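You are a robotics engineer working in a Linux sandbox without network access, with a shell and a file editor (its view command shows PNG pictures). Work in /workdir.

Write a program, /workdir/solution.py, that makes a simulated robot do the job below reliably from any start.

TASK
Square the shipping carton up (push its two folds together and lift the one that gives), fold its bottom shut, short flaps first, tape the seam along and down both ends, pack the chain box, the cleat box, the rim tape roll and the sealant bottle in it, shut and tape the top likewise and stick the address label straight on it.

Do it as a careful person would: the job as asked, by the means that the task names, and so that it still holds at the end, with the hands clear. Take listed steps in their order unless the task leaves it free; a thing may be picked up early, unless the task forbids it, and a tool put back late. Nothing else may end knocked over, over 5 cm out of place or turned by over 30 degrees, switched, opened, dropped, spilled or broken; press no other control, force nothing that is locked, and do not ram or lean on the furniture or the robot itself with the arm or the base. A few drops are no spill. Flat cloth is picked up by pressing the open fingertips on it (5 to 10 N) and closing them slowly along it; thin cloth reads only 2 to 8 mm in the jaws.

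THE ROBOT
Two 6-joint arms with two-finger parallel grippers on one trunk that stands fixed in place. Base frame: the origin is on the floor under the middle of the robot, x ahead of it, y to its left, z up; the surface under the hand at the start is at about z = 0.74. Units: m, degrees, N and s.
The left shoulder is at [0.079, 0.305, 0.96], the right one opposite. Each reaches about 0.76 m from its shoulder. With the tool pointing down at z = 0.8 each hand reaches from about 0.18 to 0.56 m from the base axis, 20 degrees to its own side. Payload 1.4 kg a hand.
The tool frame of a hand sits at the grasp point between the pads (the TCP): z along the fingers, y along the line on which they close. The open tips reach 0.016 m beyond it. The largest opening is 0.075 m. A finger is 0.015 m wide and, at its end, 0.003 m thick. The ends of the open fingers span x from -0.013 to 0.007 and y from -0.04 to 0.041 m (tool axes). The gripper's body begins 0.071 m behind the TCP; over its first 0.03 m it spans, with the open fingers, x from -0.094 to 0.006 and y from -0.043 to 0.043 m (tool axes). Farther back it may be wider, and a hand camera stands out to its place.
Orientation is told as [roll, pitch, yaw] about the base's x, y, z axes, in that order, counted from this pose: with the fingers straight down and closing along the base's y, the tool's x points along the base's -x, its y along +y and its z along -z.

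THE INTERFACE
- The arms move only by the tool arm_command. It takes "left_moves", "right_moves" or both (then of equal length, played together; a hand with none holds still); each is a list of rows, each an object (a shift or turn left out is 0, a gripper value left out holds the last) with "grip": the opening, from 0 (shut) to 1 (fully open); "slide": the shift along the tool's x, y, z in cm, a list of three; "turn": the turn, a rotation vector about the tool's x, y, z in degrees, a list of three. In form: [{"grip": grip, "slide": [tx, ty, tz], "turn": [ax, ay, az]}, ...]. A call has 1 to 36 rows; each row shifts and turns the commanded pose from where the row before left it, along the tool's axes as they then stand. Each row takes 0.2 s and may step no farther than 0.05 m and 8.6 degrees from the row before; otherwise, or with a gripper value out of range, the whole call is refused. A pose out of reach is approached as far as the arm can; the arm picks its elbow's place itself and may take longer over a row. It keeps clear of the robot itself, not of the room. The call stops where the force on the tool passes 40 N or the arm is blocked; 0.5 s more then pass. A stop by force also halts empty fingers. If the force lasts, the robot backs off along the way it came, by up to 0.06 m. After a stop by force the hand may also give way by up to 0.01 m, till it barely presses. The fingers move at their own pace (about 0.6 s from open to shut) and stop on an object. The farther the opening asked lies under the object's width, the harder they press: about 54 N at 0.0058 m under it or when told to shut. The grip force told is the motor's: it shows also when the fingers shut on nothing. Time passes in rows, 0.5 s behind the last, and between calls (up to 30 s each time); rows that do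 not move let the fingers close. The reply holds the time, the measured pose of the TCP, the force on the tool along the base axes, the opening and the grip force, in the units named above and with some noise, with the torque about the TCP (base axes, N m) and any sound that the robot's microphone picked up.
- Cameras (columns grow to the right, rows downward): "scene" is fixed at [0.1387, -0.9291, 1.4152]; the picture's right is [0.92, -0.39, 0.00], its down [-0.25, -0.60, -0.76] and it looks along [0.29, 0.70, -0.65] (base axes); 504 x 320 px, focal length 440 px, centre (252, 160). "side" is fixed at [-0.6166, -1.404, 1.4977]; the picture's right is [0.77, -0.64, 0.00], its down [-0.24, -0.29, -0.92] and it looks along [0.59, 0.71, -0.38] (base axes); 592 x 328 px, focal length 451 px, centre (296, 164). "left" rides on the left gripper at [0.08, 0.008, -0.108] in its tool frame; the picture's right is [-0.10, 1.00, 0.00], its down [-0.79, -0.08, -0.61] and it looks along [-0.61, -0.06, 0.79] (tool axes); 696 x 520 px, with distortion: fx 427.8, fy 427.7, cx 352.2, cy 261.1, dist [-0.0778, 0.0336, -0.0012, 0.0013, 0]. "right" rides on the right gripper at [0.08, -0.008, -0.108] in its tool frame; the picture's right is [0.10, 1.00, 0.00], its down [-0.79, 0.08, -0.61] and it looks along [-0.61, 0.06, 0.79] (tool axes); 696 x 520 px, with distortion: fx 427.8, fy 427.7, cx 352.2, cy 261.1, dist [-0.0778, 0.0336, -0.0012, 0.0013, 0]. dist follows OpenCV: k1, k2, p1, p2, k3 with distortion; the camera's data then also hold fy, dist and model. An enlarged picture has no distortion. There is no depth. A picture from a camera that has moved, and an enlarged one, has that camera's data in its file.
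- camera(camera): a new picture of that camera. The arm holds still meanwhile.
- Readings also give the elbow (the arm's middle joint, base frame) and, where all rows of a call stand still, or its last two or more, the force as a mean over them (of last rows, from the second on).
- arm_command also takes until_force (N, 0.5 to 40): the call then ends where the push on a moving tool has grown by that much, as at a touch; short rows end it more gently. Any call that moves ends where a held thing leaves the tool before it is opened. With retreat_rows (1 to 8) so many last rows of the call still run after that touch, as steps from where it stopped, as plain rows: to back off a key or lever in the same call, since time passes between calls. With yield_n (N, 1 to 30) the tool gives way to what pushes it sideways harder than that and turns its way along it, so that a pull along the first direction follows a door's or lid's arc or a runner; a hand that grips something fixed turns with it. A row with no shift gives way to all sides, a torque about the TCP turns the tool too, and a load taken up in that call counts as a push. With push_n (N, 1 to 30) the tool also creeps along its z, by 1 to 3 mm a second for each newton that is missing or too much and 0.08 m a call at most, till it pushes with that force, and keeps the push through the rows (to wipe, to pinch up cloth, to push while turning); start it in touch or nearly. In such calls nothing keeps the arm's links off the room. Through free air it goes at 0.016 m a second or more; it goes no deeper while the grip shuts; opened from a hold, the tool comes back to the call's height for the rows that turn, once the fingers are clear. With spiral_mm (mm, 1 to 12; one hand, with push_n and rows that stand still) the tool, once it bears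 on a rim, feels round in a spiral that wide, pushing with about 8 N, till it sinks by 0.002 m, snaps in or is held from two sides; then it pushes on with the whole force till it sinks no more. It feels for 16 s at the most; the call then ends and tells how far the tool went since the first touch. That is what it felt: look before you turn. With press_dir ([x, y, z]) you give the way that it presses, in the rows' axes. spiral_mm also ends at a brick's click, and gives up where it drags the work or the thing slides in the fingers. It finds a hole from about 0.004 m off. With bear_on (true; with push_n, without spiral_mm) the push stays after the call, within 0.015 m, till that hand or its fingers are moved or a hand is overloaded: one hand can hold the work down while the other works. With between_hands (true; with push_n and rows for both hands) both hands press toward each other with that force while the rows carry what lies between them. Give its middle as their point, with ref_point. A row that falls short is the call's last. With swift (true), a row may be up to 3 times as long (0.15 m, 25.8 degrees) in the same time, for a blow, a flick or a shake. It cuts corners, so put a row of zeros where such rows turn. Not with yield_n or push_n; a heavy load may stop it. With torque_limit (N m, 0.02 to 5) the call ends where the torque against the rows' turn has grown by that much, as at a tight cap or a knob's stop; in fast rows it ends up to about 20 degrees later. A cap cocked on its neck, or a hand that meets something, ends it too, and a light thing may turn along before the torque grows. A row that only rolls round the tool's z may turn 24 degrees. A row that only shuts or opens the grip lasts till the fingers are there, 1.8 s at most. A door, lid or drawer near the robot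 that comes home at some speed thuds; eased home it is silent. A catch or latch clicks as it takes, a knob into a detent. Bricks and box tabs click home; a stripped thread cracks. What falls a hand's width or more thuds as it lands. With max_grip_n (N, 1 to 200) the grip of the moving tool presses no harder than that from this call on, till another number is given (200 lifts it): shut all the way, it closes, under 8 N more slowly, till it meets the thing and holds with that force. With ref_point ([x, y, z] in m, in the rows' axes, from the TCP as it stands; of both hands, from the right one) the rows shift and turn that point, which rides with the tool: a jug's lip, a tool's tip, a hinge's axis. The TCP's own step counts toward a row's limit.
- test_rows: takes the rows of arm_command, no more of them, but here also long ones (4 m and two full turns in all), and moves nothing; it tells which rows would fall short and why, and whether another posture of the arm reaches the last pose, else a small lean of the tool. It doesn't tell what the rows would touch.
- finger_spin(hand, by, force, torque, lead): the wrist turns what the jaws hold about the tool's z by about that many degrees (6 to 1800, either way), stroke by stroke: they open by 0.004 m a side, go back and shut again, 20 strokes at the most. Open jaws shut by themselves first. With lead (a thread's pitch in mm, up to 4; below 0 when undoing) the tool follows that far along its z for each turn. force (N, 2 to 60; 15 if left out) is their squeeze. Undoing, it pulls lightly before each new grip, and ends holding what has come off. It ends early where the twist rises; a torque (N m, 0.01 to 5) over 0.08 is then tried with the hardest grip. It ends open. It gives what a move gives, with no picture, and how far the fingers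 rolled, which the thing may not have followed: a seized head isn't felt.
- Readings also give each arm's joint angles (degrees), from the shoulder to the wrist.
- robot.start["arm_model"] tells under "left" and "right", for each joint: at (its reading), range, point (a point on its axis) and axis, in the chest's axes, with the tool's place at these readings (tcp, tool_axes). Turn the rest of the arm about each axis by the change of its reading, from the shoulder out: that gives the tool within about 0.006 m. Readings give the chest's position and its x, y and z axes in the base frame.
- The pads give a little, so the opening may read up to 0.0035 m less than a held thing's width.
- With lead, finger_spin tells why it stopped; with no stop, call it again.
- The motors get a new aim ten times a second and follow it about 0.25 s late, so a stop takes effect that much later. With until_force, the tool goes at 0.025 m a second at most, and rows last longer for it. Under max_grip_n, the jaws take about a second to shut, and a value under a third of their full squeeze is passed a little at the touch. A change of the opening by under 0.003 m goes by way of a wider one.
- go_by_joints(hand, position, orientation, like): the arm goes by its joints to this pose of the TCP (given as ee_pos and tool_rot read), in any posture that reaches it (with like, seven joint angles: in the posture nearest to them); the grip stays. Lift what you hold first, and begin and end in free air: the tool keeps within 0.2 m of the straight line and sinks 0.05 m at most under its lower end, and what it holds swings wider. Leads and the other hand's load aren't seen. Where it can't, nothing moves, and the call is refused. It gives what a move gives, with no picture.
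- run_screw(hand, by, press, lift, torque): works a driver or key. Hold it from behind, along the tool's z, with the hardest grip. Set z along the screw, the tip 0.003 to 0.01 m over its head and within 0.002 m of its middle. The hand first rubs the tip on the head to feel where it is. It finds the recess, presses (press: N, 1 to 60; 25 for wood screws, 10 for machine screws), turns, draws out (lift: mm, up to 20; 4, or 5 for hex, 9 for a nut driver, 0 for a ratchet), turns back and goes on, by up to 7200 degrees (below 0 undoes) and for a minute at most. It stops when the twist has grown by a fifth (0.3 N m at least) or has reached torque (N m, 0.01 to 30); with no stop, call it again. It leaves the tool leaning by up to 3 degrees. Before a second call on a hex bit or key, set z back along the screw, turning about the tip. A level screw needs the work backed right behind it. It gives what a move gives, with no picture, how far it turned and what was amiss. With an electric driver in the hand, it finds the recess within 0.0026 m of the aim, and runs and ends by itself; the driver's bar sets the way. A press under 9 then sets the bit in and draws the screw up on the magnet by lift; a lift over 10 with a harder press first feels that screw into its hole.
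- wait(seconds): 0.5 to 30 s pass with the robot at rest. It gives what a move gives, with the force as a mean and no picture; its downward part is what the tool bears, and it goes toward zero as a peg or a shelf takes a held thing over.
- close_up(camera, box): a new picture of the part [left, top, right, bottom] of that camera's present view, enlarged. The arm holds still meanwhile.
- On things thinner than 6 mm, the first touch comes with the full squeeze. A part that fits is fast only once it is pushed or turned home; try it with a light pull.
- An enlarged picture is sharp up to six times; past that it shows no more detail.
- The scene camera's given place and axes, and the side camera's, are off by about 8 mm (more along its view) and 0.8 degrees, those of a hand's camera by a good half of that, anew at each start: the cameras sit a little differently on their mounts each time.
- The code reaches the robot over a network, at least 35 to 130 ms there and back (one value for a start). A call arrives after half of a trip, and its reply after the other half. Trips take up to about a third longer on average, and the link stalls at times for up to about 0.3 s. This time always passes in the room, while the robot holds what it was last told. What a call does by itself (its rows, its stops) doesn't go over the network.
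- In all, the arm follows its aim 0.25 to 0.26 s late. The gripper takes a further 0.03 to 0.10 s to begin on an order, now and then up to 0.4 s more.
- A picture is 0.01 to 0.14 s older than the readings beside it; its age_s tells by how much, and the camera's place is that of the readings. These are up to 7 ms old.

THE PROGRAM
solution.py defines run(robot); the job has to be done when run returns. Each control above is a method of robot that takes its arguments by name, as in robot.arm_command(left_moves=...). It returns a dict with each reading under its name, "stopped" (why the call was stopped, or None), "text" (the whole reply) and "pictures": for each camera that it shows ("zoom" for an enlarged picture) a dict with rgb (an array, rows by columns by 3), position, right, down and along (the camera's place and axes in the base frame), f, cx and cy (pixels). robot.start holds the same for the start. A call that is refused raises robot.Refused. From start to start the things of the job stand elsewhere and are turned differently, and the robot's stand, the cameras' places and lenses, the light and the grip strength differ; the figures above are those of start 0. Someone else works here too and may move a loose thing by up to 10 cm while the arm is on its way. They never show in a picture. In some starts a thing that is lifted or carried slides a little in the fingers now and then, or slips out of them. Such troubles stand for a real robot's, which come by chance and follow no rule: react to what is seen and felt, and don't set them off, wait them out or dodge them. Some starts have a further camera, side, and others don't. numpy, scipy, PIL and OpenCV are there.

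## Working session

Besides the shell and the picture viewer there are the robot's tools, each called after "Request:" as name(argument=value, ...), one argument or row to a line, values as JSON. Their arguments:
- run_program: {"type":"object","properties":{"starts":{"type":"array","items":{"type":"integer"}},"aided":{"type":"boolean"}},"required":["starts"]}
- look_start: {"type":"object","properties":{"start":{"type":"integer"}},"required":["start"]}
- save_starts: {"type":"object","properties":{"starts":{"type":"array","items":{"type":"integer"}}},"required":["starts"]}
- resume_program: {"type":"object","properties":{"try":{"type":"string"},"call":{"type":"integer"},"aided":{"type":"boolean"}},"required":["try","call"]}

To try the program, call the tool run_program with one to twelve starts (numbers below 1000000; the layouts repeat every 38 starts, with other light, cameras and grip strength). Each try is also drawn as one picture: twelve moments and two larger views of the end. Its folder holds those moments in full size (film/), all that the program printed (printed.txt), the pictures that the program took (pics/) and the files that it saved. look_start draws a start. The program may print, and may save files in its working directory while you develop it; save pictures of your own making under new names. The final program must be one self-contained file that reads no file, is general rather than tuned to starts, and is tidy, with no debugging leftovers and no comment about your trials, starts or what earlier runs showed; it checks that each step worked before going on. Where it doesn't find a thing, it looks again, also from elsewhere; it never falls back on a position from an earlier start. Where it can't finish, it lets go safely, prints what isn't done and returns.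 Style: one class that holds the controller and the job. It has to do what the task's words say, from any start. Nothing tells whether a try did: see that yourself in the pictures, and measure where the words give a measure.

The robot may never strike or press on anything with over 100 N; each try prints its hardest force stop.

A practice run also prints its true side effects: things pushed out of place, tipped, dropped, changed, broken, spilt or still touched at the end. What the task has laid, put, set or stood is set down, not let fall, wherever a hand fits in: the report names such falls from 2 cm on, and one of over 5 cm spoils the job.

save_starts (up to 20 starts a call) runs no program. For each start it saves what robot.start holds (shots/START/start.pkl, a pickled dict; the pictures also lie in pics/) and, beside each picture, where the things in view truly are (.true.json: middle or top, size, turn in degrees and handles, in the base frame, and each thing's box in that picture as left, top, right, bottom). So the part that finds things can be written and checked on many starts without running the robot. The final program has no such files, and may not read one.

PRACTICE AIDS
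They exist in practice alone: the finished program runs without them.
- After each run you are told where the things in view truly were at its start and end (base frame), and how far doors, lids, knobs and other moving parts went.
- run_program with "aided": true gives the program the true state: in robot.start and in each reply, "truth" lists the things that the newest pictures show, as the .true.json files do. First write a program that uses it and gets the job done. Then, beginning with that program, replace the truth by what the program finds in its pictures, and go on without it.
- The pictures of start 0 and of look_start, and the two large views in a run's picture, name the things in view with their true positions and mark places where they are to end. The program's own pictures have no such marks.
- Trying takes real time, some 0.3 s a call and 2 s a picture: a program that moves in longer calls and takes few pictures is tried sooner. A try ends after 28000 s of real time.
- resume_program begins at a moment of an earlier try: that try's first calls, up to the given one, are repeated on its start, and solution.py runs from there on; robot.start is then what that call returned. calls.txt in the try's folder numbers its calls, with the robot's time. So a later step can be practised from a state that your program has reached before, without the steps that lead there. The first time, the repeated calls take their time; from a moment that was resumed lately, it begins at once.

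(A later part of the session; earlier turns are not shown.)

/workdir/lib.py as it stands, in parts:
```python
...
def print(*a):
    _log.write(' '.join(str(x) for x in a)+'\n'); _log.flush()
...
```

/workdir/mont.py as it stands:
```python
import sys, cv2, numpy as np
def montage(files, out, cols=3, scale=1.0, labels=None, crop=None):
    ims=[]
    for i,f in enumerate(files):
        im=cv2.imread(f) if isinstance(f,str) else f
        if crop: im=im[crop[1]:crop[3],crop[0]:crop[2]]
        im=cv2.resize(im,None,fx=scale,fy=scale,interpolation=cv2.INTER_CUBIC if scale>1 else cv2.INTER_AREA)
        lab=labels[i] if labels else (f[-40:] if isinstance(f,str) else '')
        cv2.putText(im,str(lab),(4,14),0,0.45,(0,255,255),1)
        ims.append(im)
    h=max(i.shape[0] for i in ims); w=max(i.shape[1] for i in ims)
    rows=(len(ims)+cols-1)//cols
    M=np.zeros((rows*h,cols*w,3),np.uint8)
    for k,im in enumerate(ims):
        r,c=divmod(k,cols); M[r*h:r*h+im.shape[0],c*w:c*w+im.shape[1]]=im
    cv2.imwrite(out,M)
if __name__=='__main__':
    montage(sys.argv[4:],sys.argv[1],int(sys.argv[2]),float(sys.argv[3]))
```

```bash
cd /workdir && sed -n 905,1160p job.py
```

```text
        return np.r_[pose[:2], TABLE + pose[6] + WALL] + heading(pose[3] + 90) * pose[8], pose[3]

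    def look_at_carton(self):
        return self.look_for('carton', swing=30)

    def square(self):
        """Pushes the flat carton's folds together till the right one rises, and bends it on so that it springs back square."""
        def left_at(force, lean, back=0., up=0.):
            return (start - along * (0.106 + back) + Z * (0.003 + up), tool(flat[3] + 90, *lean, 180),
                    along * force - Z * 5 * (up == 0))

        def right_at(angle, lean, force=NONE, back=0., up=0.):
            return (start + along * (0.102 + 0.15 * cos(angle) + back) + Z * (0.0095 - 0.005 * min(angle / 8, 1) + 0.15 * sin(angle) + up),
                    turn(across, -0.1 * min(angle, 90)) @ tool(flat[3] + 90, *lean, 180), force)

        def best_lean(hand, pushing, *others):
            def worth(lean):
                point, axes, force = pushing(lean)
                trail = np.degrees(self.levers(hand, self.solve(hand, point, axes)[0])[0] @ force / STIFFNESS)
                return (min(self.fit(hand, [pose(lean) for pose in others], body, boxes), 10) - abs(lean[0] - 15) / 15
                        - 2 * max(np.abs(trail).max() - 11, 0))

            return max((worth(lean), lean) for lean in itertools.product(range(-10, 51, 5), SIDE[hand] * np.arange(20, 45, 6)))

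        flat = self.look_for('flat carton', swing=30)
        along, across = heading(flat[3]), heading(flat[3] + 90)
        body, boxes, options = hand_balls(0), self.obstacles('flat carton'), []
        for aside in (-0.04, -0.015, 0.015, 0.04):
            start = np.r_[flat[:2], TABLE] + across * aside
            left = best_lean('left', lambda lean: left_at(16, lean), lambda lean: left_at(0, lean, 0.01, 0.01))
            right = best_lean('right', lambda lean: right_at(0, lean, -along * 16), lambda lean: right_at(0, lean, NONE, 0.012, 0.005),
                              lambda lean: right_at(70, lean), lambda lean: right_at(140, lean))
            options.append((left[0] + right[0] - 30 * abs(aside), aside, left[1], right[1]))
        _, aside, left, right = max(options)
        start = np.r_[flat[:2], TABLE] + across * aside
        leaning = np.insert(flat[:3] + block([-0.105], np.linspace(-0.12, 0.12, 13), [0]) @ axes_of(flat).T, 3, 0.008, axis=1)
        leaning = np.vstack([leaning + np.r_[(Z - along) * height, 0] for height in np.linspace(0.03, 0.11, 9)])
        slide = next((by for by in np.arange(0, 0.08, 0.01) if box_gaps(leaning + np.r_[along * by, 0], boxes).min() > 0.002), 0.08)
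        self.travel('left', *left_at(0, left, 0.012, 0.03)[:2], grip=0, max_grip_n=200)
        self.travel('right', *right_at(0, right, NONE, 0.015, 0.03)[:2], grip=0, max_grip_n=200)
        self.check_unmoved('flat carton')
        self.move({'left': [left_at(0, left, 0.007, 0.01), left_at(0, left, 0.007)],
                   'right': [right_at(0, right, NONE, 0.015, 0.005), right_at(0, right, -Z * 3, 0.015, -0.0065)]}, step=0.004)
        touch = self.pose('right')[0][2] - self.goal['right'][0][2]
        self.go('right', *right_at(0, right, NONE, 0.012, touch))
        self.settle('right', 0.001)
        lift = self.goal['right'][2] * Z
        for force in (5, 10, 16):
            self.move({'left': [left_at(force, left)], 'right': [right_at(0, right, lift - along * force, 0, touch)]}, step=0.003)
            if (self.pose('right')[0] - self.pose('left')[0]) @ along < 0.335:
                raise Trouble('a fingertip has slipped over its fold')
        start = start + along * ((self.pose('left')[0] - start) @ along + 0.106)
        for angle in (8, 16, 25, 40, 60, 80, 100):
            force = -unit(along * (0.21 + 0.15 * cos(angle)) + Z * 0.15 * sin(angle)) * np.interp(angle, (15, 40, 90), (16, 10, 4.5))
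            self.move({'left': [left_at(-force @ along, left)], 'right': [right_at(angle, right, force, 0, touch)]}, step=0.008)
            if np.linalg.norm(self.pose('right')[0] - self.goal['right'][0]) > 0.035:
                raise Trouble('the carton does not open')
            if angle == 80 and slide:
                raised = left_at(-force @ along, left, 0, 0.012)
                start = start + along * slide
                self.move({'left': [raised, left_at(2 - force @ along, left, 0, 0.012)],
                           'right': [self.goal['right'], right_at(angle, right, force, 0, touch)]}, step=0.006)
        del self.things['flat carton']
        self.things['carton'] = np.r_[start + along * 0.005 + across * (0.128 - aside) + Z * (SHORT + BOARD / 2), flat[3] + 180, 0, -90, FLAP, 4, 0, 0, 0, 0, 0]
        self.move({'left': [left_at(2, left)], 'right': [right_at(100, right, -along - Z * 5)]}, step=0.008)
        self.move({'left': [left_at(0, left, 0.001, 0.003), left_at(0, left, 0.02, 0.03), left_at(0, left, 0.06, 0.12)]}, step=0.015)
        self.rest('left')
        self.move({'right': [right_at(angle, right, -along * 0.8 * (angle > 134) - Z * force) for angle, force in
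                             ((110, 5), (120, 3.5), (135, 2.5), (145, 2), (130, 1.2), (115, 0.8), (100, 0.8))]}, step=0.006)
        self.go('right', *right_at(95, right, NONE, 0, 0.04))

    def stand_up(self):
        """Pinches the upper flap of the lying carton and stands the carton on the spot."""
        def way(side, first):
            poses = []
            for a, b, lift, tilt, pitch in STANDING_UP:
                along = heading(bearing + (SEAM - 90 - bearing) * b)
                axes = frame(along * cos(max(pitch, first)) - Z * sin(max(pitch, first)), cross(along, Z) * side)
                at = (start + (end - start) * a + along * (width * sin(tilt) - length * cos(tilt))
                      + Z * (lift + length * sin(tilt) + width * cos(tilt)))
                poses.append((at - (axes[:, 2] if tilt else along) * 0.048, axes))
            return [(poses[0][0] - poses[0][1][:, 2] * 0.06, poses[0][1]), *poses]

        lying = self.look_at_carton()
        if abs(lying[7]) > 20:
            raise Trouble('the carton is not square')
        width, length, bearing = 2 * SHORT, lying[6] + WALL, wrap(lying[3] - 90)
        start, end = np.r_[lying[:2], TABLE + 0.001] - heading(lying[3]) * SHORT * sin(lying[7]), SPOT - heading(SEAM - 90) * SHORT
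        self.rest('left')
        self.work_with('right', NONE)
        poses = max((way(side, first) for first in (30, 35, 40, 45) for side in (1, -1)), key=lambda w: min(self.margin('right', w), 8))
        self.travel('right', *poses[0], grip=0.8)
        self.check_unmoved('carton')
        self.go('right', *poses[1], step=0.012)
        self.grip('right', 0, max_grip_n=200)
        self.things['carton'] = np.r_[SPOT, SEAM, 0, 0, lying[6:]]
        self.move({'right': poses[2:]}, step=0.015, swing=4)
        self.grip('right', 0.45)
        self.shift('right', -self.goal['right'][1][:, 2] * 0.055)
        self.work_with('right', TIP)

    def lay_down(self):
        """Takes the carton between two fingertips, off its middle, so that it swings onto its side as it is lifted."""
        def pivot(hand, across, height, force, away=0.):
            out = heading(seam) * SIDE[hand]
            return (centre + heading(seam - 90) * across + Z * height + out * (LONG + 0.004 + away),
                    tool(seam, *PIVOT_LEANS[hand]), -out * force)

        standing = self.look_at_carton()
        centre, seam = np.r_[self.carton[0][:2], TABLE], standing[3]
        self.rest('right')
        for hand in HANDS:
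            self.travel(hand, *pivot(hand, -0.04, 0.118, 0, 0.025)[:2], grip=0)
        self.check_unmoved('carton')
        self.move({hand: [pivot(hand, *stage) for stage in LAYING_DOWN] for hand in HANDS}, step=0.007)
        self.things['carton'] = np.r_[centre + heading(seam - 90) * 0.093 + Z * (SHORT + BOARD / 2), seam, 0, -90, np.zeros(7)]

    def hinge(self, hand, long):
        """Middle of the hinge of this hand's long or short flap, and the way outwards there."""
        top, seam = self.carton
        out = heading(seam - 90 * long) * SIDE[hand]
        return top - Z * 0.004 * (not long) + out * (SHORT if long else LONG), out

    def on_flap(self, hand, long, angle, force=0., away=0.004, radius=0.057):
        """Pose and force of a fingertip on the outside of this hand's long or short flap."""
        seam = self.carton[1]
        hinge, out = self.hinge(hand, long)
        along, normal = Z * cos(angle) - out * sin(angle), out * cos(angle) + Z * sin(angle)
        aside = heading(seam - 90) * 0.005 * (not long)
        return (hinge + aside + along * radius + normal * away,
                tool(seam, *blend((LONG_LEANS if long else SHORT_LEANS)[hand], angle)), -normal * force)

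    def fold(self, long, hands, last):
        """Folds flaps step by step, pushing as hard as they need. A hand without a flap backs the wall across from it."""
        extra = dict.fromkeys(hands, 0)
        for angle in (0, 10, 20, 29, *np.linspace(40, last, last // 14)):
            usual = (6.5 if long else 4.7) * min(angle / 22, 1)
            for _ in range(6):
                ways = {hand: [self.on_flap(hand, long, angle, usual + extra[hand])] for hand in hands}
                for backer in set(HANDS) - set(hands):
                    out = self.hinge(backer, long)[1]
                    ways[backer] = [self.on_flap(backer, long, 0, ways[hands[0]][0][2] @ out, radius=-0.012)]
                self.move(ways, step=0.008)
                lags = []
                for hand in hands:
                    lag, missing = self.lag(hand, self.on_flap(hand, long, angle, 1)[2])
                    extra[hand] = np.clip(extra[hand] + missing, -min(usual, 2), 7 * (angle > 0))
                    lags.append(lag)
                if max(lags) < 0.005 or angle == 0:
                    break
            else:
                raise Trouble('a flap does not give')
        self.call('wait', seconds=9)
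        rest = 0.6 * last
        self.move({hand: [*(self.on_flap(hand, long, rest + (last - rest) * a, usual * a) for a in (0.75, 0.5, 0.25, 0)),
                          self.on_flap(hand, long, rest - 8, away=0.014)] for hand in hands}, step=0.012)
        for hand in hands:
            self.things['carton'][9 + FLAPS.index((hand, long))] = rest
        for backer in set(HANDS) - set(hands):
            self.go(backer, *self.on_flap(backer, long, 0, away=0.03, radius=0)[:2])

    def fold_short_flaps(self):
        self.look_at_carton()
        self.rest('right')
        for hand in HANDS:
            self.travel(hand, *self.on_flap(hand, False, 0, away=0.022)[:2], grip=0, max_grip_n=200)
        self.check_unmoved('carton')
        self.fold(False, HANDS, 148)

    def fold_long_flaps(self):
        self.look_at_carton()
        self.rest('right')
        for hand, backer in (HANDS, HANDS[::-1]):
            self.travel(hand, *self.on_flap(hand, True, 0, away=0.022)[:2], grip=0)
            self.travel(backer, *self.on_flap(backer, True, 0, away=0.022, radius=-0.012)[:2], grip=0)
            self.fold(True, [hand], 88)

    # ---- the goods ----

    @staticmethod
    def hold(name, pose, yaw, lean, offset=0., sideways=0):
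        """Pose of the fingertips that hold one of the goods by its top."""
        half, _, depth = GOODS[name]
        depth += 0.01 * (abs(sin(sideways)) - max(sin(lean), 0))
        return np.r_[pose[:2], TABLE + 2 * half[2] - depth] + heading(yaw) * offset, tool(yaw, lean, sideways, 0)

    @staticmethod
    def yaws(name, pose):
        """The ways that the hand may be turned to take one of the goods."""
        half = GOODS[name][0]
        return range(0, 360, 15) if half[0] == half[1] else pose[3] + np.array([0, 180])

    def grasps(self, hand, name, pose, styles, boxes):
        """The best way for a hand to take one of the goods at a pose: its worth, its style, the jaws' opening and the hand's pose."""
        options = []
        for play in (0.018, 0.01):
            opening = 2 * GOODS[name][0][1] + play
            body = hand_balls(opening)
            for style, yaw in itertools.product(styles, self.yaws(name, pose)):
                at, axes = self.hold(name, pose, yaw, *style)
                room = self.fit(hand, [(at, axes), (at + Z * 0.05, axes)], body, boxes)
                if room > -50:
                    room = min(room, 1000 * self.clutter_gap(self.balls(hand, self.solve(hand, at, axes)[0], body)) + 3)
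                options.append((min(room, 6) + 200 * (play - 0.018) - abs(style[2]) / 10 - abs(style[0]) / 40, style, opening, (at, axes)))
        return max(options, key=lambda option: option[0])

    def packing_grasp(self, name, pose, boxes):
        return self.grasps('right', name, pose, [(PACKING[name][2], PACKING[name][4], 0)], boxes)

    def any_grasp(self, name):
        """The hand that takes one of the goods best, and its grasp."""
        styles, boxes = list(itertools.product((-30, -15, 0, 15), [0], (0, -15, 15, -30, 30))), self.obstacles(name)
        return max(((hand, self.grasps(hand, name, self.things[name], styles, boxes)) for hand in HANDS), key=lambda way: way[1][0])

    def carry(self, hand, name, opening, take, put, over, fall):
        """Takes one of the goods at one pose and sets it down at another, coming in from over it."""
        half, weight, _ = GOODS[name]
        self.rest(HANDS[hand == 'left'])
        self.travel(hand, take[0] + Z * 0.05, take[1], grip=opening / 0.075)
        take = self.glance(name, hand)(*take)
        self.go(hand, take[0] + Z * 0.022, take[1], step=0.012)
        self.settle(hand)
        self.shift(hand, -Z * 0.022, step=0.008)
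        self.grip(hand, 0, max_grip_n=25)
        if abs(self.opening(hand) - 2 * half[1] + 0.001) > 0.008:
            raise Trouble(f'the {name} is not in the jaws as it should be')
        balls = goods_balls(name, self.things[name])
        self.cargo[hand] = np.c_[TIP + (balls[:, :3] - take[0]) @ take[1], balls[:, 3]]
        self.load[hand] = weight, self.cargo[hand][:, :3].mean(0)
        pose = self.things.pop(name)
        try:
            self.go(hand, take[0] + Z * 0.06, step=0.015)
            self.travel(hand, put[0] + Z * over, put[1])
            self.settle(hand)
            self.shift(hand, -Z * (over - fall - 0.015), step=0.012)
            self.settle(hand)
            self.shift(hand, -Z * 0.015, step=0.006)
        finally:
            point, axes = self.pose(hand)
            self.things[name] = np.r_[(point + axes @ (self.load[hand][1] - TIP))[:2], pose[2],
                                      pose[3] + azimuth(axes[:, 1]) - azimuth(take[1][:, 1]), pose[4:]]
            self.load[hand], self.cargo[hand] = (0, NONE), np.zeros((0, 4))
        self.move({hand: [self.goal[hand]]}, grip={hand: (self.opening(hand) + 0.009) / 0.075})
        self.go(hand, put[0] + Z * over, step=0.012)
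        self.rest(hand)

    def set_aside(self, name, zones, worth):
        """Moves one of the goods to the free place outside the zones that is worth most."""
        hand, (_, (lean, _, _), opening, take) = self.any_grasp(name)
        boxes, height = self.obstacles(name), GOODS[name][0][2]
        others = [part[1:] for part in boxes]
        places = []
        for x, y, yaw in block(np.arange(self.front + 0.035, 0.6, 0.02), np.arange(-0.4, 0.5, 0.02), np.arange(0, 180, 30)):
            pose = np.array([x, y, TABLE + height, yaw, 0, 0])
            balls = goods_balls(name, pose)
            room = min(box_gaps(balls, others).min(), self.clutter_gap(balls))
```

```bash
cd /workdir && sed -n 1160,1410p job.py; cat dev.py
```

```text
            room = min(box_gaps(balls, others).min(), self.clutter_gap(balls))
            if room > 0.012 and balls[:, 0].min() > self.front + 0.005 and (not zones or box_gaps(balls, stack(zones)).min() > 0.008):
                places.append((200 * min(room, 0.04) + worth(pose), pose))
        best = -np.inf, None, None
        for merit, pose in sorted(places, key=lambda place: -place[0]):
            if merit + 4 > best[0]:
                room, _, _, put = self.grasps(hand, name, pose, [(lean, 0, 0)], boxes)
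                if room > 0 and not zones:
                    room = min(room, self.packing_grasp(name, pose, boxes)[0])
                if room > 0:
                    best = max(best, (merit + room, pose, put), key=lambda option: option[0])
        if best[1] is None:
            raise Trouble(f'there is no free place for the {name}')
        self.carry(hand, name, opening, take, best[2], 0.06, 0.001)

    def clear(self):
        """Moves the goods that lie where the carton is to be worked on."""
        def zones(name):
            flat, reach = self.things['flat carton'], 0.03 + 2 * GOODS[name][0][2]
            return [(SPOT, turn(Z, SEAM), np.array([0.185, 0.15, 0.3])),
                    (flat[:3] + heading(flat[3]) * 0.075, axes_of(flat), np.array([0.18 + reach, 0.135, 0.3]))]

        for _ in range(2 * len(GOODS)):
            names = [name for name in GOODS if box_gaps(goods_balls(name, self.things[name]), stack(zones(name))).min() < 0]
            if not names:
                return
            name = max(names, key=lambda name: self.any_grasp(name)[1][0])
            start = self.look_for(name)
            self.set_aside(name, zones(name), lambda pose: 30 * min(np.linalg.norm(pose[:2] - HANDOVER[:2]), 0.12)
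                           - 10 * np.linalg.norm(pose[:2] - start[:2]))
            self.look_for(name)
        raise Trouble('the table cannot be cleared')

    def pack(self, name):
        along, across, lean, camera, offset = PACKING[name]
        self.look_at_carton()
        for _ in range(3):
            worth, _, opening, take = self.packing_grasp(name, self.look_for(name), self.obstacles(name))
            if worth > -1:
                break
            self.set_aside(name, [], lambda pose: -10 * np.linalg.norm(pose[:2] - HANDOVER[:2]))
        else:
            raise Trouble(f'the right hand cannot get at the {name}')
        top, seam = self.carton
        place = top + heading(seam) * along + heading(seam - 90) * across - heading(seam + camera) * offset
        at, axes = self.hold(name, place, seam + camera, lean, offset)
        self.carry('right', name, opening, take, (at + Z * 0.008, axes), 0.185, 0.004 if name == 'sealant bottle' else 0.028)
        del self.things[name]

    # ---- the tape gun ----

    def gun_grasp(self, pose):
        """The hand's pose on the handle of the lying gun; the jaws turn the gun by what the wrist falls short of."""
        for extra in (0, 4, 8, 12, 16, 20, 24):
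            at, axes = pose[:3] + turn(Z, pose[3]) @ GUN_GRASP, turn(Z, pose[3] + extra) @ GUN_HOLD
            if self.margin('right', [(at, axes), (at - axes[:, 2] * 0.08, axes)]) > 6:
                break
        return at, axes

    def take_gun(self):
        lying = self.look_for('tape gun')
        if self.gun_home is None:
            self.gun_home = lying
        self.work_with('right', NONE)
        at, axes = self.gun_grasp(np.r_[lying[:2], TABLE + 0.029, lying[3:]])
        self.travel('right', at - axes[:, 2] * 0.08, axes, grip=1)
        at, axes = self.glance('tape gun', 'right')(at, axes)
        self.go('right', at - axes[:, 2] * 0.03, axes, step=0.015)
        self.settle('right')
        self.shift('right', axes[:, 2] * 0.03, step=0.01)
        self.grip('right', 0, max_grip_n=200)
        if abs(self.opening('right') - 0.021) > 0.006:
            raise Trouble('the tape gun is not in the jaws as it should be')
        del self.things['tape gun']
        self.load['right'] = 4.5, (X * 0.02 - GUN_GRASP) @ GUN_HOLD
        self.cargo['right'] = np.c_[(GUN_BALLS[:, :3] - GUN_GRASP) @ GUN_HOLD, GUN_BALLS[:, 3]]
        self.work_with('right', (ROLLER - GUN_GRASP) @ GUN_HOLD)
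        self.go('right', self.goal['right'][0] + Z * 0.1, step=0.015)

    def gun_at(self, along, up, tilt, force=NONE):
        """Pose of the roller over the seam, from the middle of the carton's top; the handle leads by tilt."""
        top, seam = self.carton
        way = heading(seam)
        x, y = -Z * cos(tilt) - way * sin(tilt), Z * sin(tilt) - way * cos(tilt)
        return top + Z * (up + GUN_SAG) + way * along, np.column_stack([x, y, cross(x, y)]) @ GUN_HOLD, force

    def put_gun_back(self):
        self.work_with('right', NONE)
        at, axes = self.gun_grasp(np.r_[self.gun_home[:2], TABLE + 0.029, self.gun_home[3:]])
        self.travel('right', at + Z * 0.07, axes)
        self.go('right', at + Z * 0.015, step=0.01)
        self.go('right', at, step=0.005)
        self.load['right'], self.cargo['right'] = (0, NONE), np.zeros((0, 4))
        self.things['tape gun'] = self.gun_home
        self.go('right', at)
        self.grip('right', 1)
        self.shift('right', -axes[:, 2] * 0.08)
        self.work_with('right', TIP)

    def hold_down(self):
        """Presses both long flaps shut with the open fingers of the left hand, near the far end of the seam."""
        top, seam = self.carton
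        at, axes = top + Z * 0.0015 + heading(seam) * 0.065, tool(seam, -40, 0, 0)
        self.travel('left', at + Z * 0.075, axes, grip=0.7)
        self.move({'left': [(at + Z * up, axes, -Z * force) for up, force in ((0.035, 0), (0.02, 5), (0.01, 9), (0, 14))]}, step=0.005)
        if self.pose('left')[0][2] > at[2] + 0.012:
            raise Trouble('the long flaps do not lie flat')
        self.things['carton'][11:] = 90

    def roll(self, *stages):
        """Leads the roller through places (along, up, tilt), pressing with (forward, downward) newtons."""
        way = heading(self.carton[1])
        self.move({'right': [self.gun_at(along, up, tilt, way * forward - Z * down)
                             for along, up, tilt, forward, down in stages]}, step=0.004)

    def tape(self):
        """Tapes the seam from low on the near end to low on the far end, while the left hand holds the carton."""
        self.look_at_carton()
        self.take_gun()
        self.hold_down()
        way = heading(self.carton[1])
        self.travel('right', *self.gun_at(-0.145, -0.05, 15)[:2])
        self.roll((-0.13, -0.05, 15, 0, 0), (-0.1185, -0.05, 15, 0, 0), (-0.1185, -0.05, 15, 4, 0))
        self.call('wait', seconds=1)
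        self.heard = ''
        self.roll((-0.1185, -0.003, 15, 4, 0), (-0.118, 0.014, 15, 2, 0), (-0.1, 0.0135, 15, 1, 5), (-0.03, 0.0135, 15, 0, 5))
        if 'rip' not in self.heard:
            raise Trouble('the tape has not stuck')
        at, axes, _ = self.goal['left']
        self.move({'left': [(at, axes), (at + Z * 0.03, axes), (at + Z * 0.04 + way * 0.06, axes)]}, step=0.01)
        at, axes, force = self.on_flap('left', True, 90, 12, radius=0.02)
        at = at - way * 0.02
        self.travel('left', at + Z * 0.05 + heading(self.carton[1] - 90) * 0.1, axes, grip=0)
        self.roll((0.03, 0.0135, 30, 0, 5), (0.1, 0.0135, 50, 0, 5))
        self.travel('left', at + Z * 0.03, axes)
        self.move({'left': [(at, axes), (at, axes, force)]}, step=0.006)
        self.roll((0.112, 0.0125, 50, 0, 3), (0.126, 0.008, 50, 0, 0), (0.128, -0.008, 50, 0, 0), (0.122, -0.008, 50, -3, 0),
                  (0.122, -0.072, 50, -3, 0))
        self.roll((0.122, -0.072, 20, -3, 0))
        if 'snap' not in self.heard:
            raise Trouble('the tape is not cut')
        self.roll((0.15, -0.06, 15, 0, 0), (0.17, -0.03, 15, 0, 0))
        self.move({'left': [(at, axes), (at + Z * 0.05, axes)]}, step=0.01)
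        self.rest('left')
        self.put_gun_back()

    # ---- the label ----

    def label(self):
        """Peels the label off by its loose end, lays it along the seam on one flap and presses it on."""
        def pinch(way, pitch, side):
            return frame(way * cos(pitch) - Z * sin(pitch), cross(way, Z) * side)

        def ways(pitch, side):
            peel, lay = pinch(ahead, pitch, side), pinch(-way, pitch, side)
            return ([(fed[:3] - ahead * back + Z * up, peel) for back, up in PEELING],
                    [(place + way * along + Z * up, lay) for along, up in LAYING])

        self.look_at_carton()
        fed = self.look_for('address label', swing=60)
        top, seam = self.carton
        ahead, way = heading(fed[3] + 90), heading(seam)
        place = top + Z * 0.0015 + heading(seam - 90) * 0.037
        body, boxes = self.body('left', 0.03), self.obstacles('address label', 'carton')
        peel, lay = max((ways(pitch, side) for pitch in (35, 42, 28, 49) for side in (1, -1)),
                        key=lambda poses: min(self.fit('left', sum(poses, []), body, boxes), 4))
        self.travel('left', *peel[0], grip=0.4)
        shifted = self.glance('address label', 'left')
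        peel = [shifted(*pose) for pose in peel]
        self.go('left', *peel[1], step=0.008)
        self.settle('left')
        self.shift('left', peel[2][0] - peel[1][0], step=0.005)
        self.grip('left', 0, max_grip_n=200)
        self.move({'left': peel[3:]}, step=0.005)
        self.cargo['left'] = np.array([[*(TIP + Z * 0.03), 0.045], [*(TIP + Z * 0.06), 0.045]])
        self.travel('left', *lay[0])
        self.cargo['left'] = np.zeros((0, 4))
        self.settle('left')
        self.move({'left': [(*pose, self.goal['left'][2]) for pose in lay[1:]]}, step=0.004)
        dabbing = tool(seam, 25, 18, 150)
        self.travel('right', place - way * 0.005 + Z * 0.03, dabbing, grip=0, max_grip_n=200)
        self.move({'right': [(place - way * 0.005 + Z * 0.003, dabbing), (place - way * 0.005, dabbing, -Z * 5)]}, step=0.005)
        self.grip('left', 0.12)
        self.shift('left', way * 0.025 + Z * 0.008, step=0.004)
        self.shift('left', way * 0.04 + Z * 0.04, step=0.01)
        self.rest('left')
        for along, across in block((0, 0.042, -0.042), (-0.022, 0.022), [0])[:, :2]:
            at = place + way * along + heading(seam - 90) * across
            self.move({'right': [(self.goal['right'][0] + Z * 0.015, dabbing), (at + Z * 0.015, dabbing), (at, dabbing),
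                                 (at, dabbing, -Z * 6)]}, step=0.006)
            self.call('wait', seconds=0.5)
        self.go('right', at + Z * 0.04, step=0.01)
        stuck = self.look_for('loose label', [np.r_[place, seam + 90, 0, 0]], 30)
        if abs(wrap(stuck[3] - seam - 90, 180)) > 8:
            raise Trouble('the label is askew')

    # ---- the job ----

    def let_go(self):
        """Eases off, puts down what the hands hold and takes them away."""
        for hand in HANDS:
            point, axes, force = self.goal[hand]
            self.go(hand, point, axes, step=0.01)
        if self.load['right'][0] > 4 and self.opening('right') > 0.01:
            self.rest('left')
            self.put_gun_back()
        for hand in HANDS:
            self.load[hand], self.cargo[hand] = (0, NONE), np.zeros((0, 4))
            self.work_with(hand, TIP)
            if self.reading[hand + '_grasp_force'] > 3 and self.opening(hand) > 0.001:
                self.grip(hand, min(self.opening(hand) / 0.075 + 0.2, 1))
            self.shift(hand, -self.goal[hand][1][:, 2] * 0.04, step=0.01)
        for hand in HANDS:
            self.rest(hand)

    def steps(self):
        return [('look over the table', self.survey), ('make room', self.clear), ('square the carton up', self.square),
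                ('stand it on its head', self.stand_up), ('fold the short bottom flaps', self.fold_short_flaps),
                ('fold the long bottom flaps', self.fold_long_flaps), ('tape the bottom', self.tape),
                ('lay the carton down', self.lay_down), ('stand it on its bottom', self.stand_up),
                *((f'pack the {name}', functools.partial(self.pack, name)) for name in GOODS),
                ('fold the short top flaps', self.fold_short_flaps), ('fold the long top flaps', self.fold_long_flaps),
                ('tape the top', self.tape), ('stick the label on', self.label)]

    def attempt(self, title, step):
        """Tries a step a few times; tells whether it is done."""
        for _ in range(4):
            try:
                step()
                return True
            except Trouble as trouble:
                print(f'Trying to {title}: {trouble}')
            with contextlib.suppress(Trouble):
                self.let_go()
        return False

    def run(self):
        steps = self.steps()
        while steps and self.attempt(*steps[0]):
            steps.pop(0)
        for hand in HANDS:
            with contextlib.suppress(Trouble):
                self.rest(hand)
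        print('Not done: ' + ', '.join(title for title, _ in steps) if steps else 'The carton is packed, taped and labelled.')


def run(robot):
    Packer(robot).run()
"""practice wrapper: logging, truth, resume"""
import os; os.environ['OMP_NUM_THREADS']=os.environ['OPENBLAS_NUM_THREADS']='1'
import sys,time,pickle,traceback,copy; sys.path.insert(0,'/workdir')
from job import *
import job
cv2.setNumThreads(1)
np.set_printoptions(precision=3,suppress=True,linewidth=200)
_log=open('log.txt','w')
def log(*a): _log.write(' '.join(str(x) for x in a)+'\n'); _log.flush()
job.print=log
def loads(path):
    out=[]
    with open(path,'rb') as f:
        while True:
            try: out.append(pickle.load(f))
            except EOFError: return out
def dump(name,x):
    with open(name,'ab') as f: pickle.dump(x,f)
mm=lambda v:np.round(np.asarray(v)*1000).astype(int).tolist()
class Dev(Packer):
    loud=(); first=0; last=99; tries=4
    def __init__(s,robot,resume=None,**kw):
        s.truth={}; s.now={}; s.n=0; s.index=0; s.step=''
        super().__init__(robot)
        if resume:
            name,s.first=resume; f=s.first; s.__dict__.update(pickle.load(open(f'/workdir/runs/{name}/state{f}.pkl','rb'))); s.first=f
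            log('resumed',s.t,robot.start.get('t'))
        s.t0=time.time(); s.__dict__.update(kw); s.take(robot.start)
    def take(s,r):
        if 'truth' in r:
            s.now={t['name'].replace('shipping carton ',''):t for t in r['truth']}; s.truth.update(s.now)
    def call(s,control,**kw):
        r=super().call(control,**kw); s.n+=1; s.take(r)
        if control=='go_by_joints': log('   resync',kw['hand'],r.get('stopped'))
        return r
    def steps(s): s.index=s.first; return super().steps()[s.first:s.last+1]
    def attempt(s,title,step):
        s.t=s.reading['t']; s.step=title
        pickle.dump({k:v for k,v in s.__dict__.items() if k not in('robot','reading','now','loud','last','tries')},open(f'state{s.index}.pkl','wb'))
        log('== %d %s [call %d, t %.0f, real %.0f, cpu %.0f]'%(s.index,title,s.n,s.t,time.time()-s.t0,time.process_time())); count=[0]
        def wrapped():
            count[0]+=1
            if count[0]>s.tries: raise SystemExit
            try: step()
            except Trouble as e: log('   !! TROUBLE',[f'{f.name}:{f.lineno}' for f in traceback.extract_tb(e.__traceback__) if 'job.py' in f.filename]); s.report('at',HANDS); s.angles(); raise
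        ok=super().attempt(title,wrapped); s.angles(); s.index+=1
        if s.index>s.last: s.t=s.reading['t']; pickle.dump({k:v for k,v in s.__dict__.items() if k not in('robot','reading','now','loud','last','tries')},open(f'state{s.index}.pkl','wb')); log('== end call',s.n)
        return ok
    def let_go(s):
        try: super().let_go()
        except Trouble as e: log('   !! LET_GO',e,[f'{f.name}:{f.lineno}' for f in traceback.extract_tb(e.__traceback__) if 'job.py' in f.filename]); raise
    def run(s):
        try: super().run()
        except SystemExit: log('gave up')
        except Exception: log(traceback.format_exc())
        log('finished t %.0f real %.0f cpu %.0f'%(s.reading['t'],time.time()-s.t0,time.process_time()))
    def report(s,tag,hands):
        t='   [%d] %s'%(s.n,tag)
        for h in hands:
            p,R=s.pose(h); g=s.goal[h]
            t+=' |%s %s e%s a%.0f F%s w%.0f'%(h[0],mm(p),mm(p-g[0]),np.linalg.norm(turn_between(R,g[1])),np.round(s.felt(h)).astype(int).tolist(),s.opening(h)*1000)
        for l in s.reading.get('text','').split('\n'):
            if l and not l.startswith(('t:','left_','right_','chest','left joints','right joints','stops so far','stopped in')): t+=' // '+l[:90]
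        log(t.replace(', ',' '))
    def move(s,ways,*a,**kw):
        super().move(ways,*a,**kw); f=sys._getframe(1); names=[]
        while f.f_code.co_name in('go','shift','travel','move','settle','roll','rest'): names.append(f.f_code.co_name); f=f.f_back
        if f.f_code.co_name in s.loud and 'rest' not in names: s.report(f.f_code.co_name+':%d'%f.f_lineno,ways); s.extra(f.f_code.co_name)
    def extra(s,fn):
        if fn in('square','fold','stand_up','lay_down'): s.angles()
        if fn=='tape' and s.load['right'][0]>4: s.gun()
    def angles(s):
        t=' '.join('%s=%.0f'%(k[0]+k.split()[1][0].upper(),v['now']) for k,v in sorted(s.now.items(),key=lambda a:a[0].split()[1:]+a[0].split()[:1]) if 'now' in v and k.split()[0] in('left','right','front','back'))
        c=s.now.get('shipping carton'); log('       ',t,c and (mm(c['centre']),c['yaw'],c['tilt']))
    def view_of(s,camera,picture):
        v=super().view_of(camera,picture); v.n=s.n
        if s.n: dump('views.pkl',(s.n,camera,{k:x for k,x in picture.items() if k!='rgb'},{k:x for k,x in s.reading.items() if k not in('pictures','truth')}))
        return v
    def refine(s,*a,**k):
        r=super().refine(*a,**k); s.fits=getattr(s,'fits',[])[-7:]+[r]; return r
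    def versus(s,name,pose):
        t=s.truth.get({'tape gun':'red tape gun','flat carton':'shipping carton','carton':'shipping carton','loose label':'address label'}.get(name,name))
        if not t: return ''
        if name=='carton':
            A=axes_of(pose); d=min((pose[:3]+A@(k*SHORT*(Y*cos(pose[7])+X*sin(pose[7]))+Z*(pose[6]+WALL/2)+Y*pose[8]/2)-t['centre'] for k in(1,-1)),key=np.linalg.norm)
        else: d=pose[:3]-t['centre']
        return 'err %s %.1f'%(mm(d),0 if name in('rim tape roll','sealant bottle') else wrap(pose[3]-t['yaw'],180))+(' tilt %s'%t['tilt'] if t.get('tilt') and name!='carton' else '')
    def find(s,name,views,guesses,*a):
        s.fits=[]; things=copy.deepcopy(s.things); ok=super().find(name,views,guesses,*a)
        dump('finds.pkl',dict(n=s.n,name=name,views=[(v.n,v.camera) for v in views],guesses=guesses,args=a,things=things,errors=dict(s.errors),mount=s.mount,fixtures=s.fixtures,ok=ok,truth=s.truth))
        pose,u,share=max(s.fits,key=lambda f:f[2]) if not ok else [f for f in s.fits if f[0] is s.things[name]][0] if any(f[0] is s.things[name] for f in s.fits) else (s.things[name],[0,0],0)
        log('   [%d] %s %s %dv %.2f u%.1f %s %.0f %s %s'%(s.n,'found' if ok else 'MISSED',name,len(views),share,1000*max(u[:2]),mm(pose[:3]),pose[3],np.round(pose[7:]*np.r_[1,1000,1,1,1,1]).astype(int).tolist() if name=='carton' else '',s.versus(name,pose)))
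        return ok
    def calibrate(s,*a):
        pose,share=super().calibrate(*a); log('   calib %.2f'%share,s.versus('flat carton',pose),*[np.round(s.errors[h][[0,1,2,3,4,5,12,13,14]],1).tolist() for h in HANDS]); return pose,share
    def map_table(s,v):
        super().map_table(v); log('   front %.3f'%s.front); cv2.imwrite('bare.png',np.clip(s.bare[::-1,::-1]*4000,0,255).astype(np.uint8))
    def carry(s,hand,name,opening,take,put,*a):
        log('   carry',hand,name,mm(take[0]),'->',mm(put[0]),'open',mm(opening)); super().carry(hand,name,opening,take,put,*a)
    def true_roller(s):
        g=s.now.get('red tape gun')
        if not g: return None
        c=np.array(g['centre']); h=np.array(g['handles'][0]); G0=s.pose('right')[1]@GUN_HOLD.T
        gz=G0[:,2]; v=h-c; v=unit(v-gz*(v@gz)); gx=turn(gz,-np.degrees(np.arctan2(.017,.09)))@-v
        return c+np.column_stack([gx,cross(gz,gx),gz])@ROLLER
    def gun(s):
        r=s.true_roller(); top,seam=s.carton; f=lambda p:mm([(p-top)@heading(seam),(p-top)@heading(seam-90),p[2]-top[2]]); F=s.felt('right')
        log('        roller read',f(s.pose('right')[0]),'true',None if r is None else f(r),'F(D,N,Z)',np.round([F@heading(seam),F@heading(seam-90),F[2]],1))
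```

```bash
cd /workdir && ls runs/064_start9 runs/064_start9/film && grep -n "out of reach" runs/064_start*/log.txt | cut -c1-400; cat runs/064_start9/calls.txt | cut -c1-300 | head -30
```

```text
runs/064_start9:
calls.txt
film
film.png
log.txt
pics
printed.txt
solution.py
state0.pkl
views.pkl

runs/064_start9/film:
00_0s.png
01_6s.png
02_16s.png
03_27s.png
04_33s.png
05_38s.png
06_50s.png
07_58s.png
08_63s.png
09_77s.png
10_83s.png
11_84s.png
runs/064_start12/log.txt:5:   [29] at |l [249 -243 964] e[121 12 48] a23 F[-38 34 21] w75 |r [52 -580 977] e[2 0 -3] a1 F[0 0 2] w75 // left hand out of reach approached as far as the arm can: row 6 (row 6: the arm would meet
runs/064_start12/log.txt:10:   [46] at |l [50 581 979] e[0 1 -1] a0 F[0 0 1] w75 |r [186 69 1016] e[64 25 19] a12 F[-42 -12 15] w75 // right hand out of reach approached as far as the arm can: row 14 (row 14: the arm would m
runs/064_start37/log.txt:5:   [38] at |l [234 286 918] e[3 -41 17] a38 F[4 15 -40] w75 |r [51 -580 980] e[1 0 0] a0 F[0 0 0] w75 // left hand out of reach approached as far as the arm can: row 14 (row 14: the arm would me
runs/064_start37/log.txt:10:   [53] at |l [50 580 979] e[0 0 -1] a0 F[0 0 1] w75 |r [181 -41 1200] e[227 -24 201] a59 F[-237 -101 -29] w75 // right hand out of reach approached as far as the arm can: row 2 (row 2: the arm would mee
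runs/064_start9/log.txt:3:   [6] at |l [50 580 981] e[0 0 1] a1 F[0 0 0] w75 |r [209 -158 919] e[36 58 2] a23 F[-138 24 55] w75 // right hand out of reach approached as far as the arm can: row 11 (row 11: the arm would m // the right forearm leant on something up to 10 N
1 5.8 s arm_command
2 10.0 s arm_command
3 10.1 s camera
4 16.3 s arm_command
5 16.4 s camera
6 19.5 s arm_command
7 20.5 s arm_command
8 21.3 s arm_command
9 22.7 s arm_command
10 23.8 s arm_command
11 25.0 s arm_command
12 27.2 s arm_command
13 29.2 s arm_command
14 30.3 s arm_command
15 33.0 s go_by_joints
16 37.9 s arm_command
17 38.1 s camera
18 41.8 s arm_command
19 41.9 s camera
20 50.0 s arm_command
21 52.4 s arm_command
22 52.6 s camera
23 57.9 s arm_command
24 58.0 s camera
25 60.8 s arm_command
26 62.4 s wait
27 63.2 s arm_command
28 64.1 s arm_command
29 65.5 s arm_command
30 67.1 s arm_command
```

View /workdir/start0/pics/000_side.png

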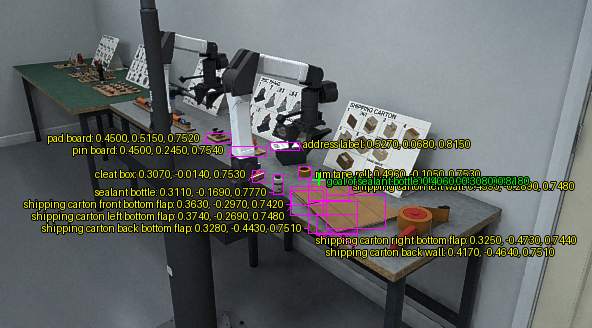

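```bash
cd /workdir && cat s.sh; ./s.sh 064_start9 4 0.6 film 2>&1 | tail -3; python3 -c "
from PIL import Image
im=Image.open('runs/064_start9/film.png'); print(im.size)
im=Image.open('runs/064_start9/film/02_16s.png'); print(im.size)"
```

```text
#!/bin/bash
# montage of the last N pictures of the last run: s.sh N cols scale [dir]
cd /workdir; d=${4:-$(ls -d runs/* | tail -1)}; python3 mont.py tmp/m.png ${2:-2} ${3:-0.7} $(ls $d/pics/*.png | tail -${1:-4})
  File "/workdir/mont.py", line 11, in montage
    h=max(i.shape[0] for i in ims); w=max(i.shape[1] for i in ims)
ValueError: max() iterable argument is empty
(1280, 1000)
(640, 400)
```

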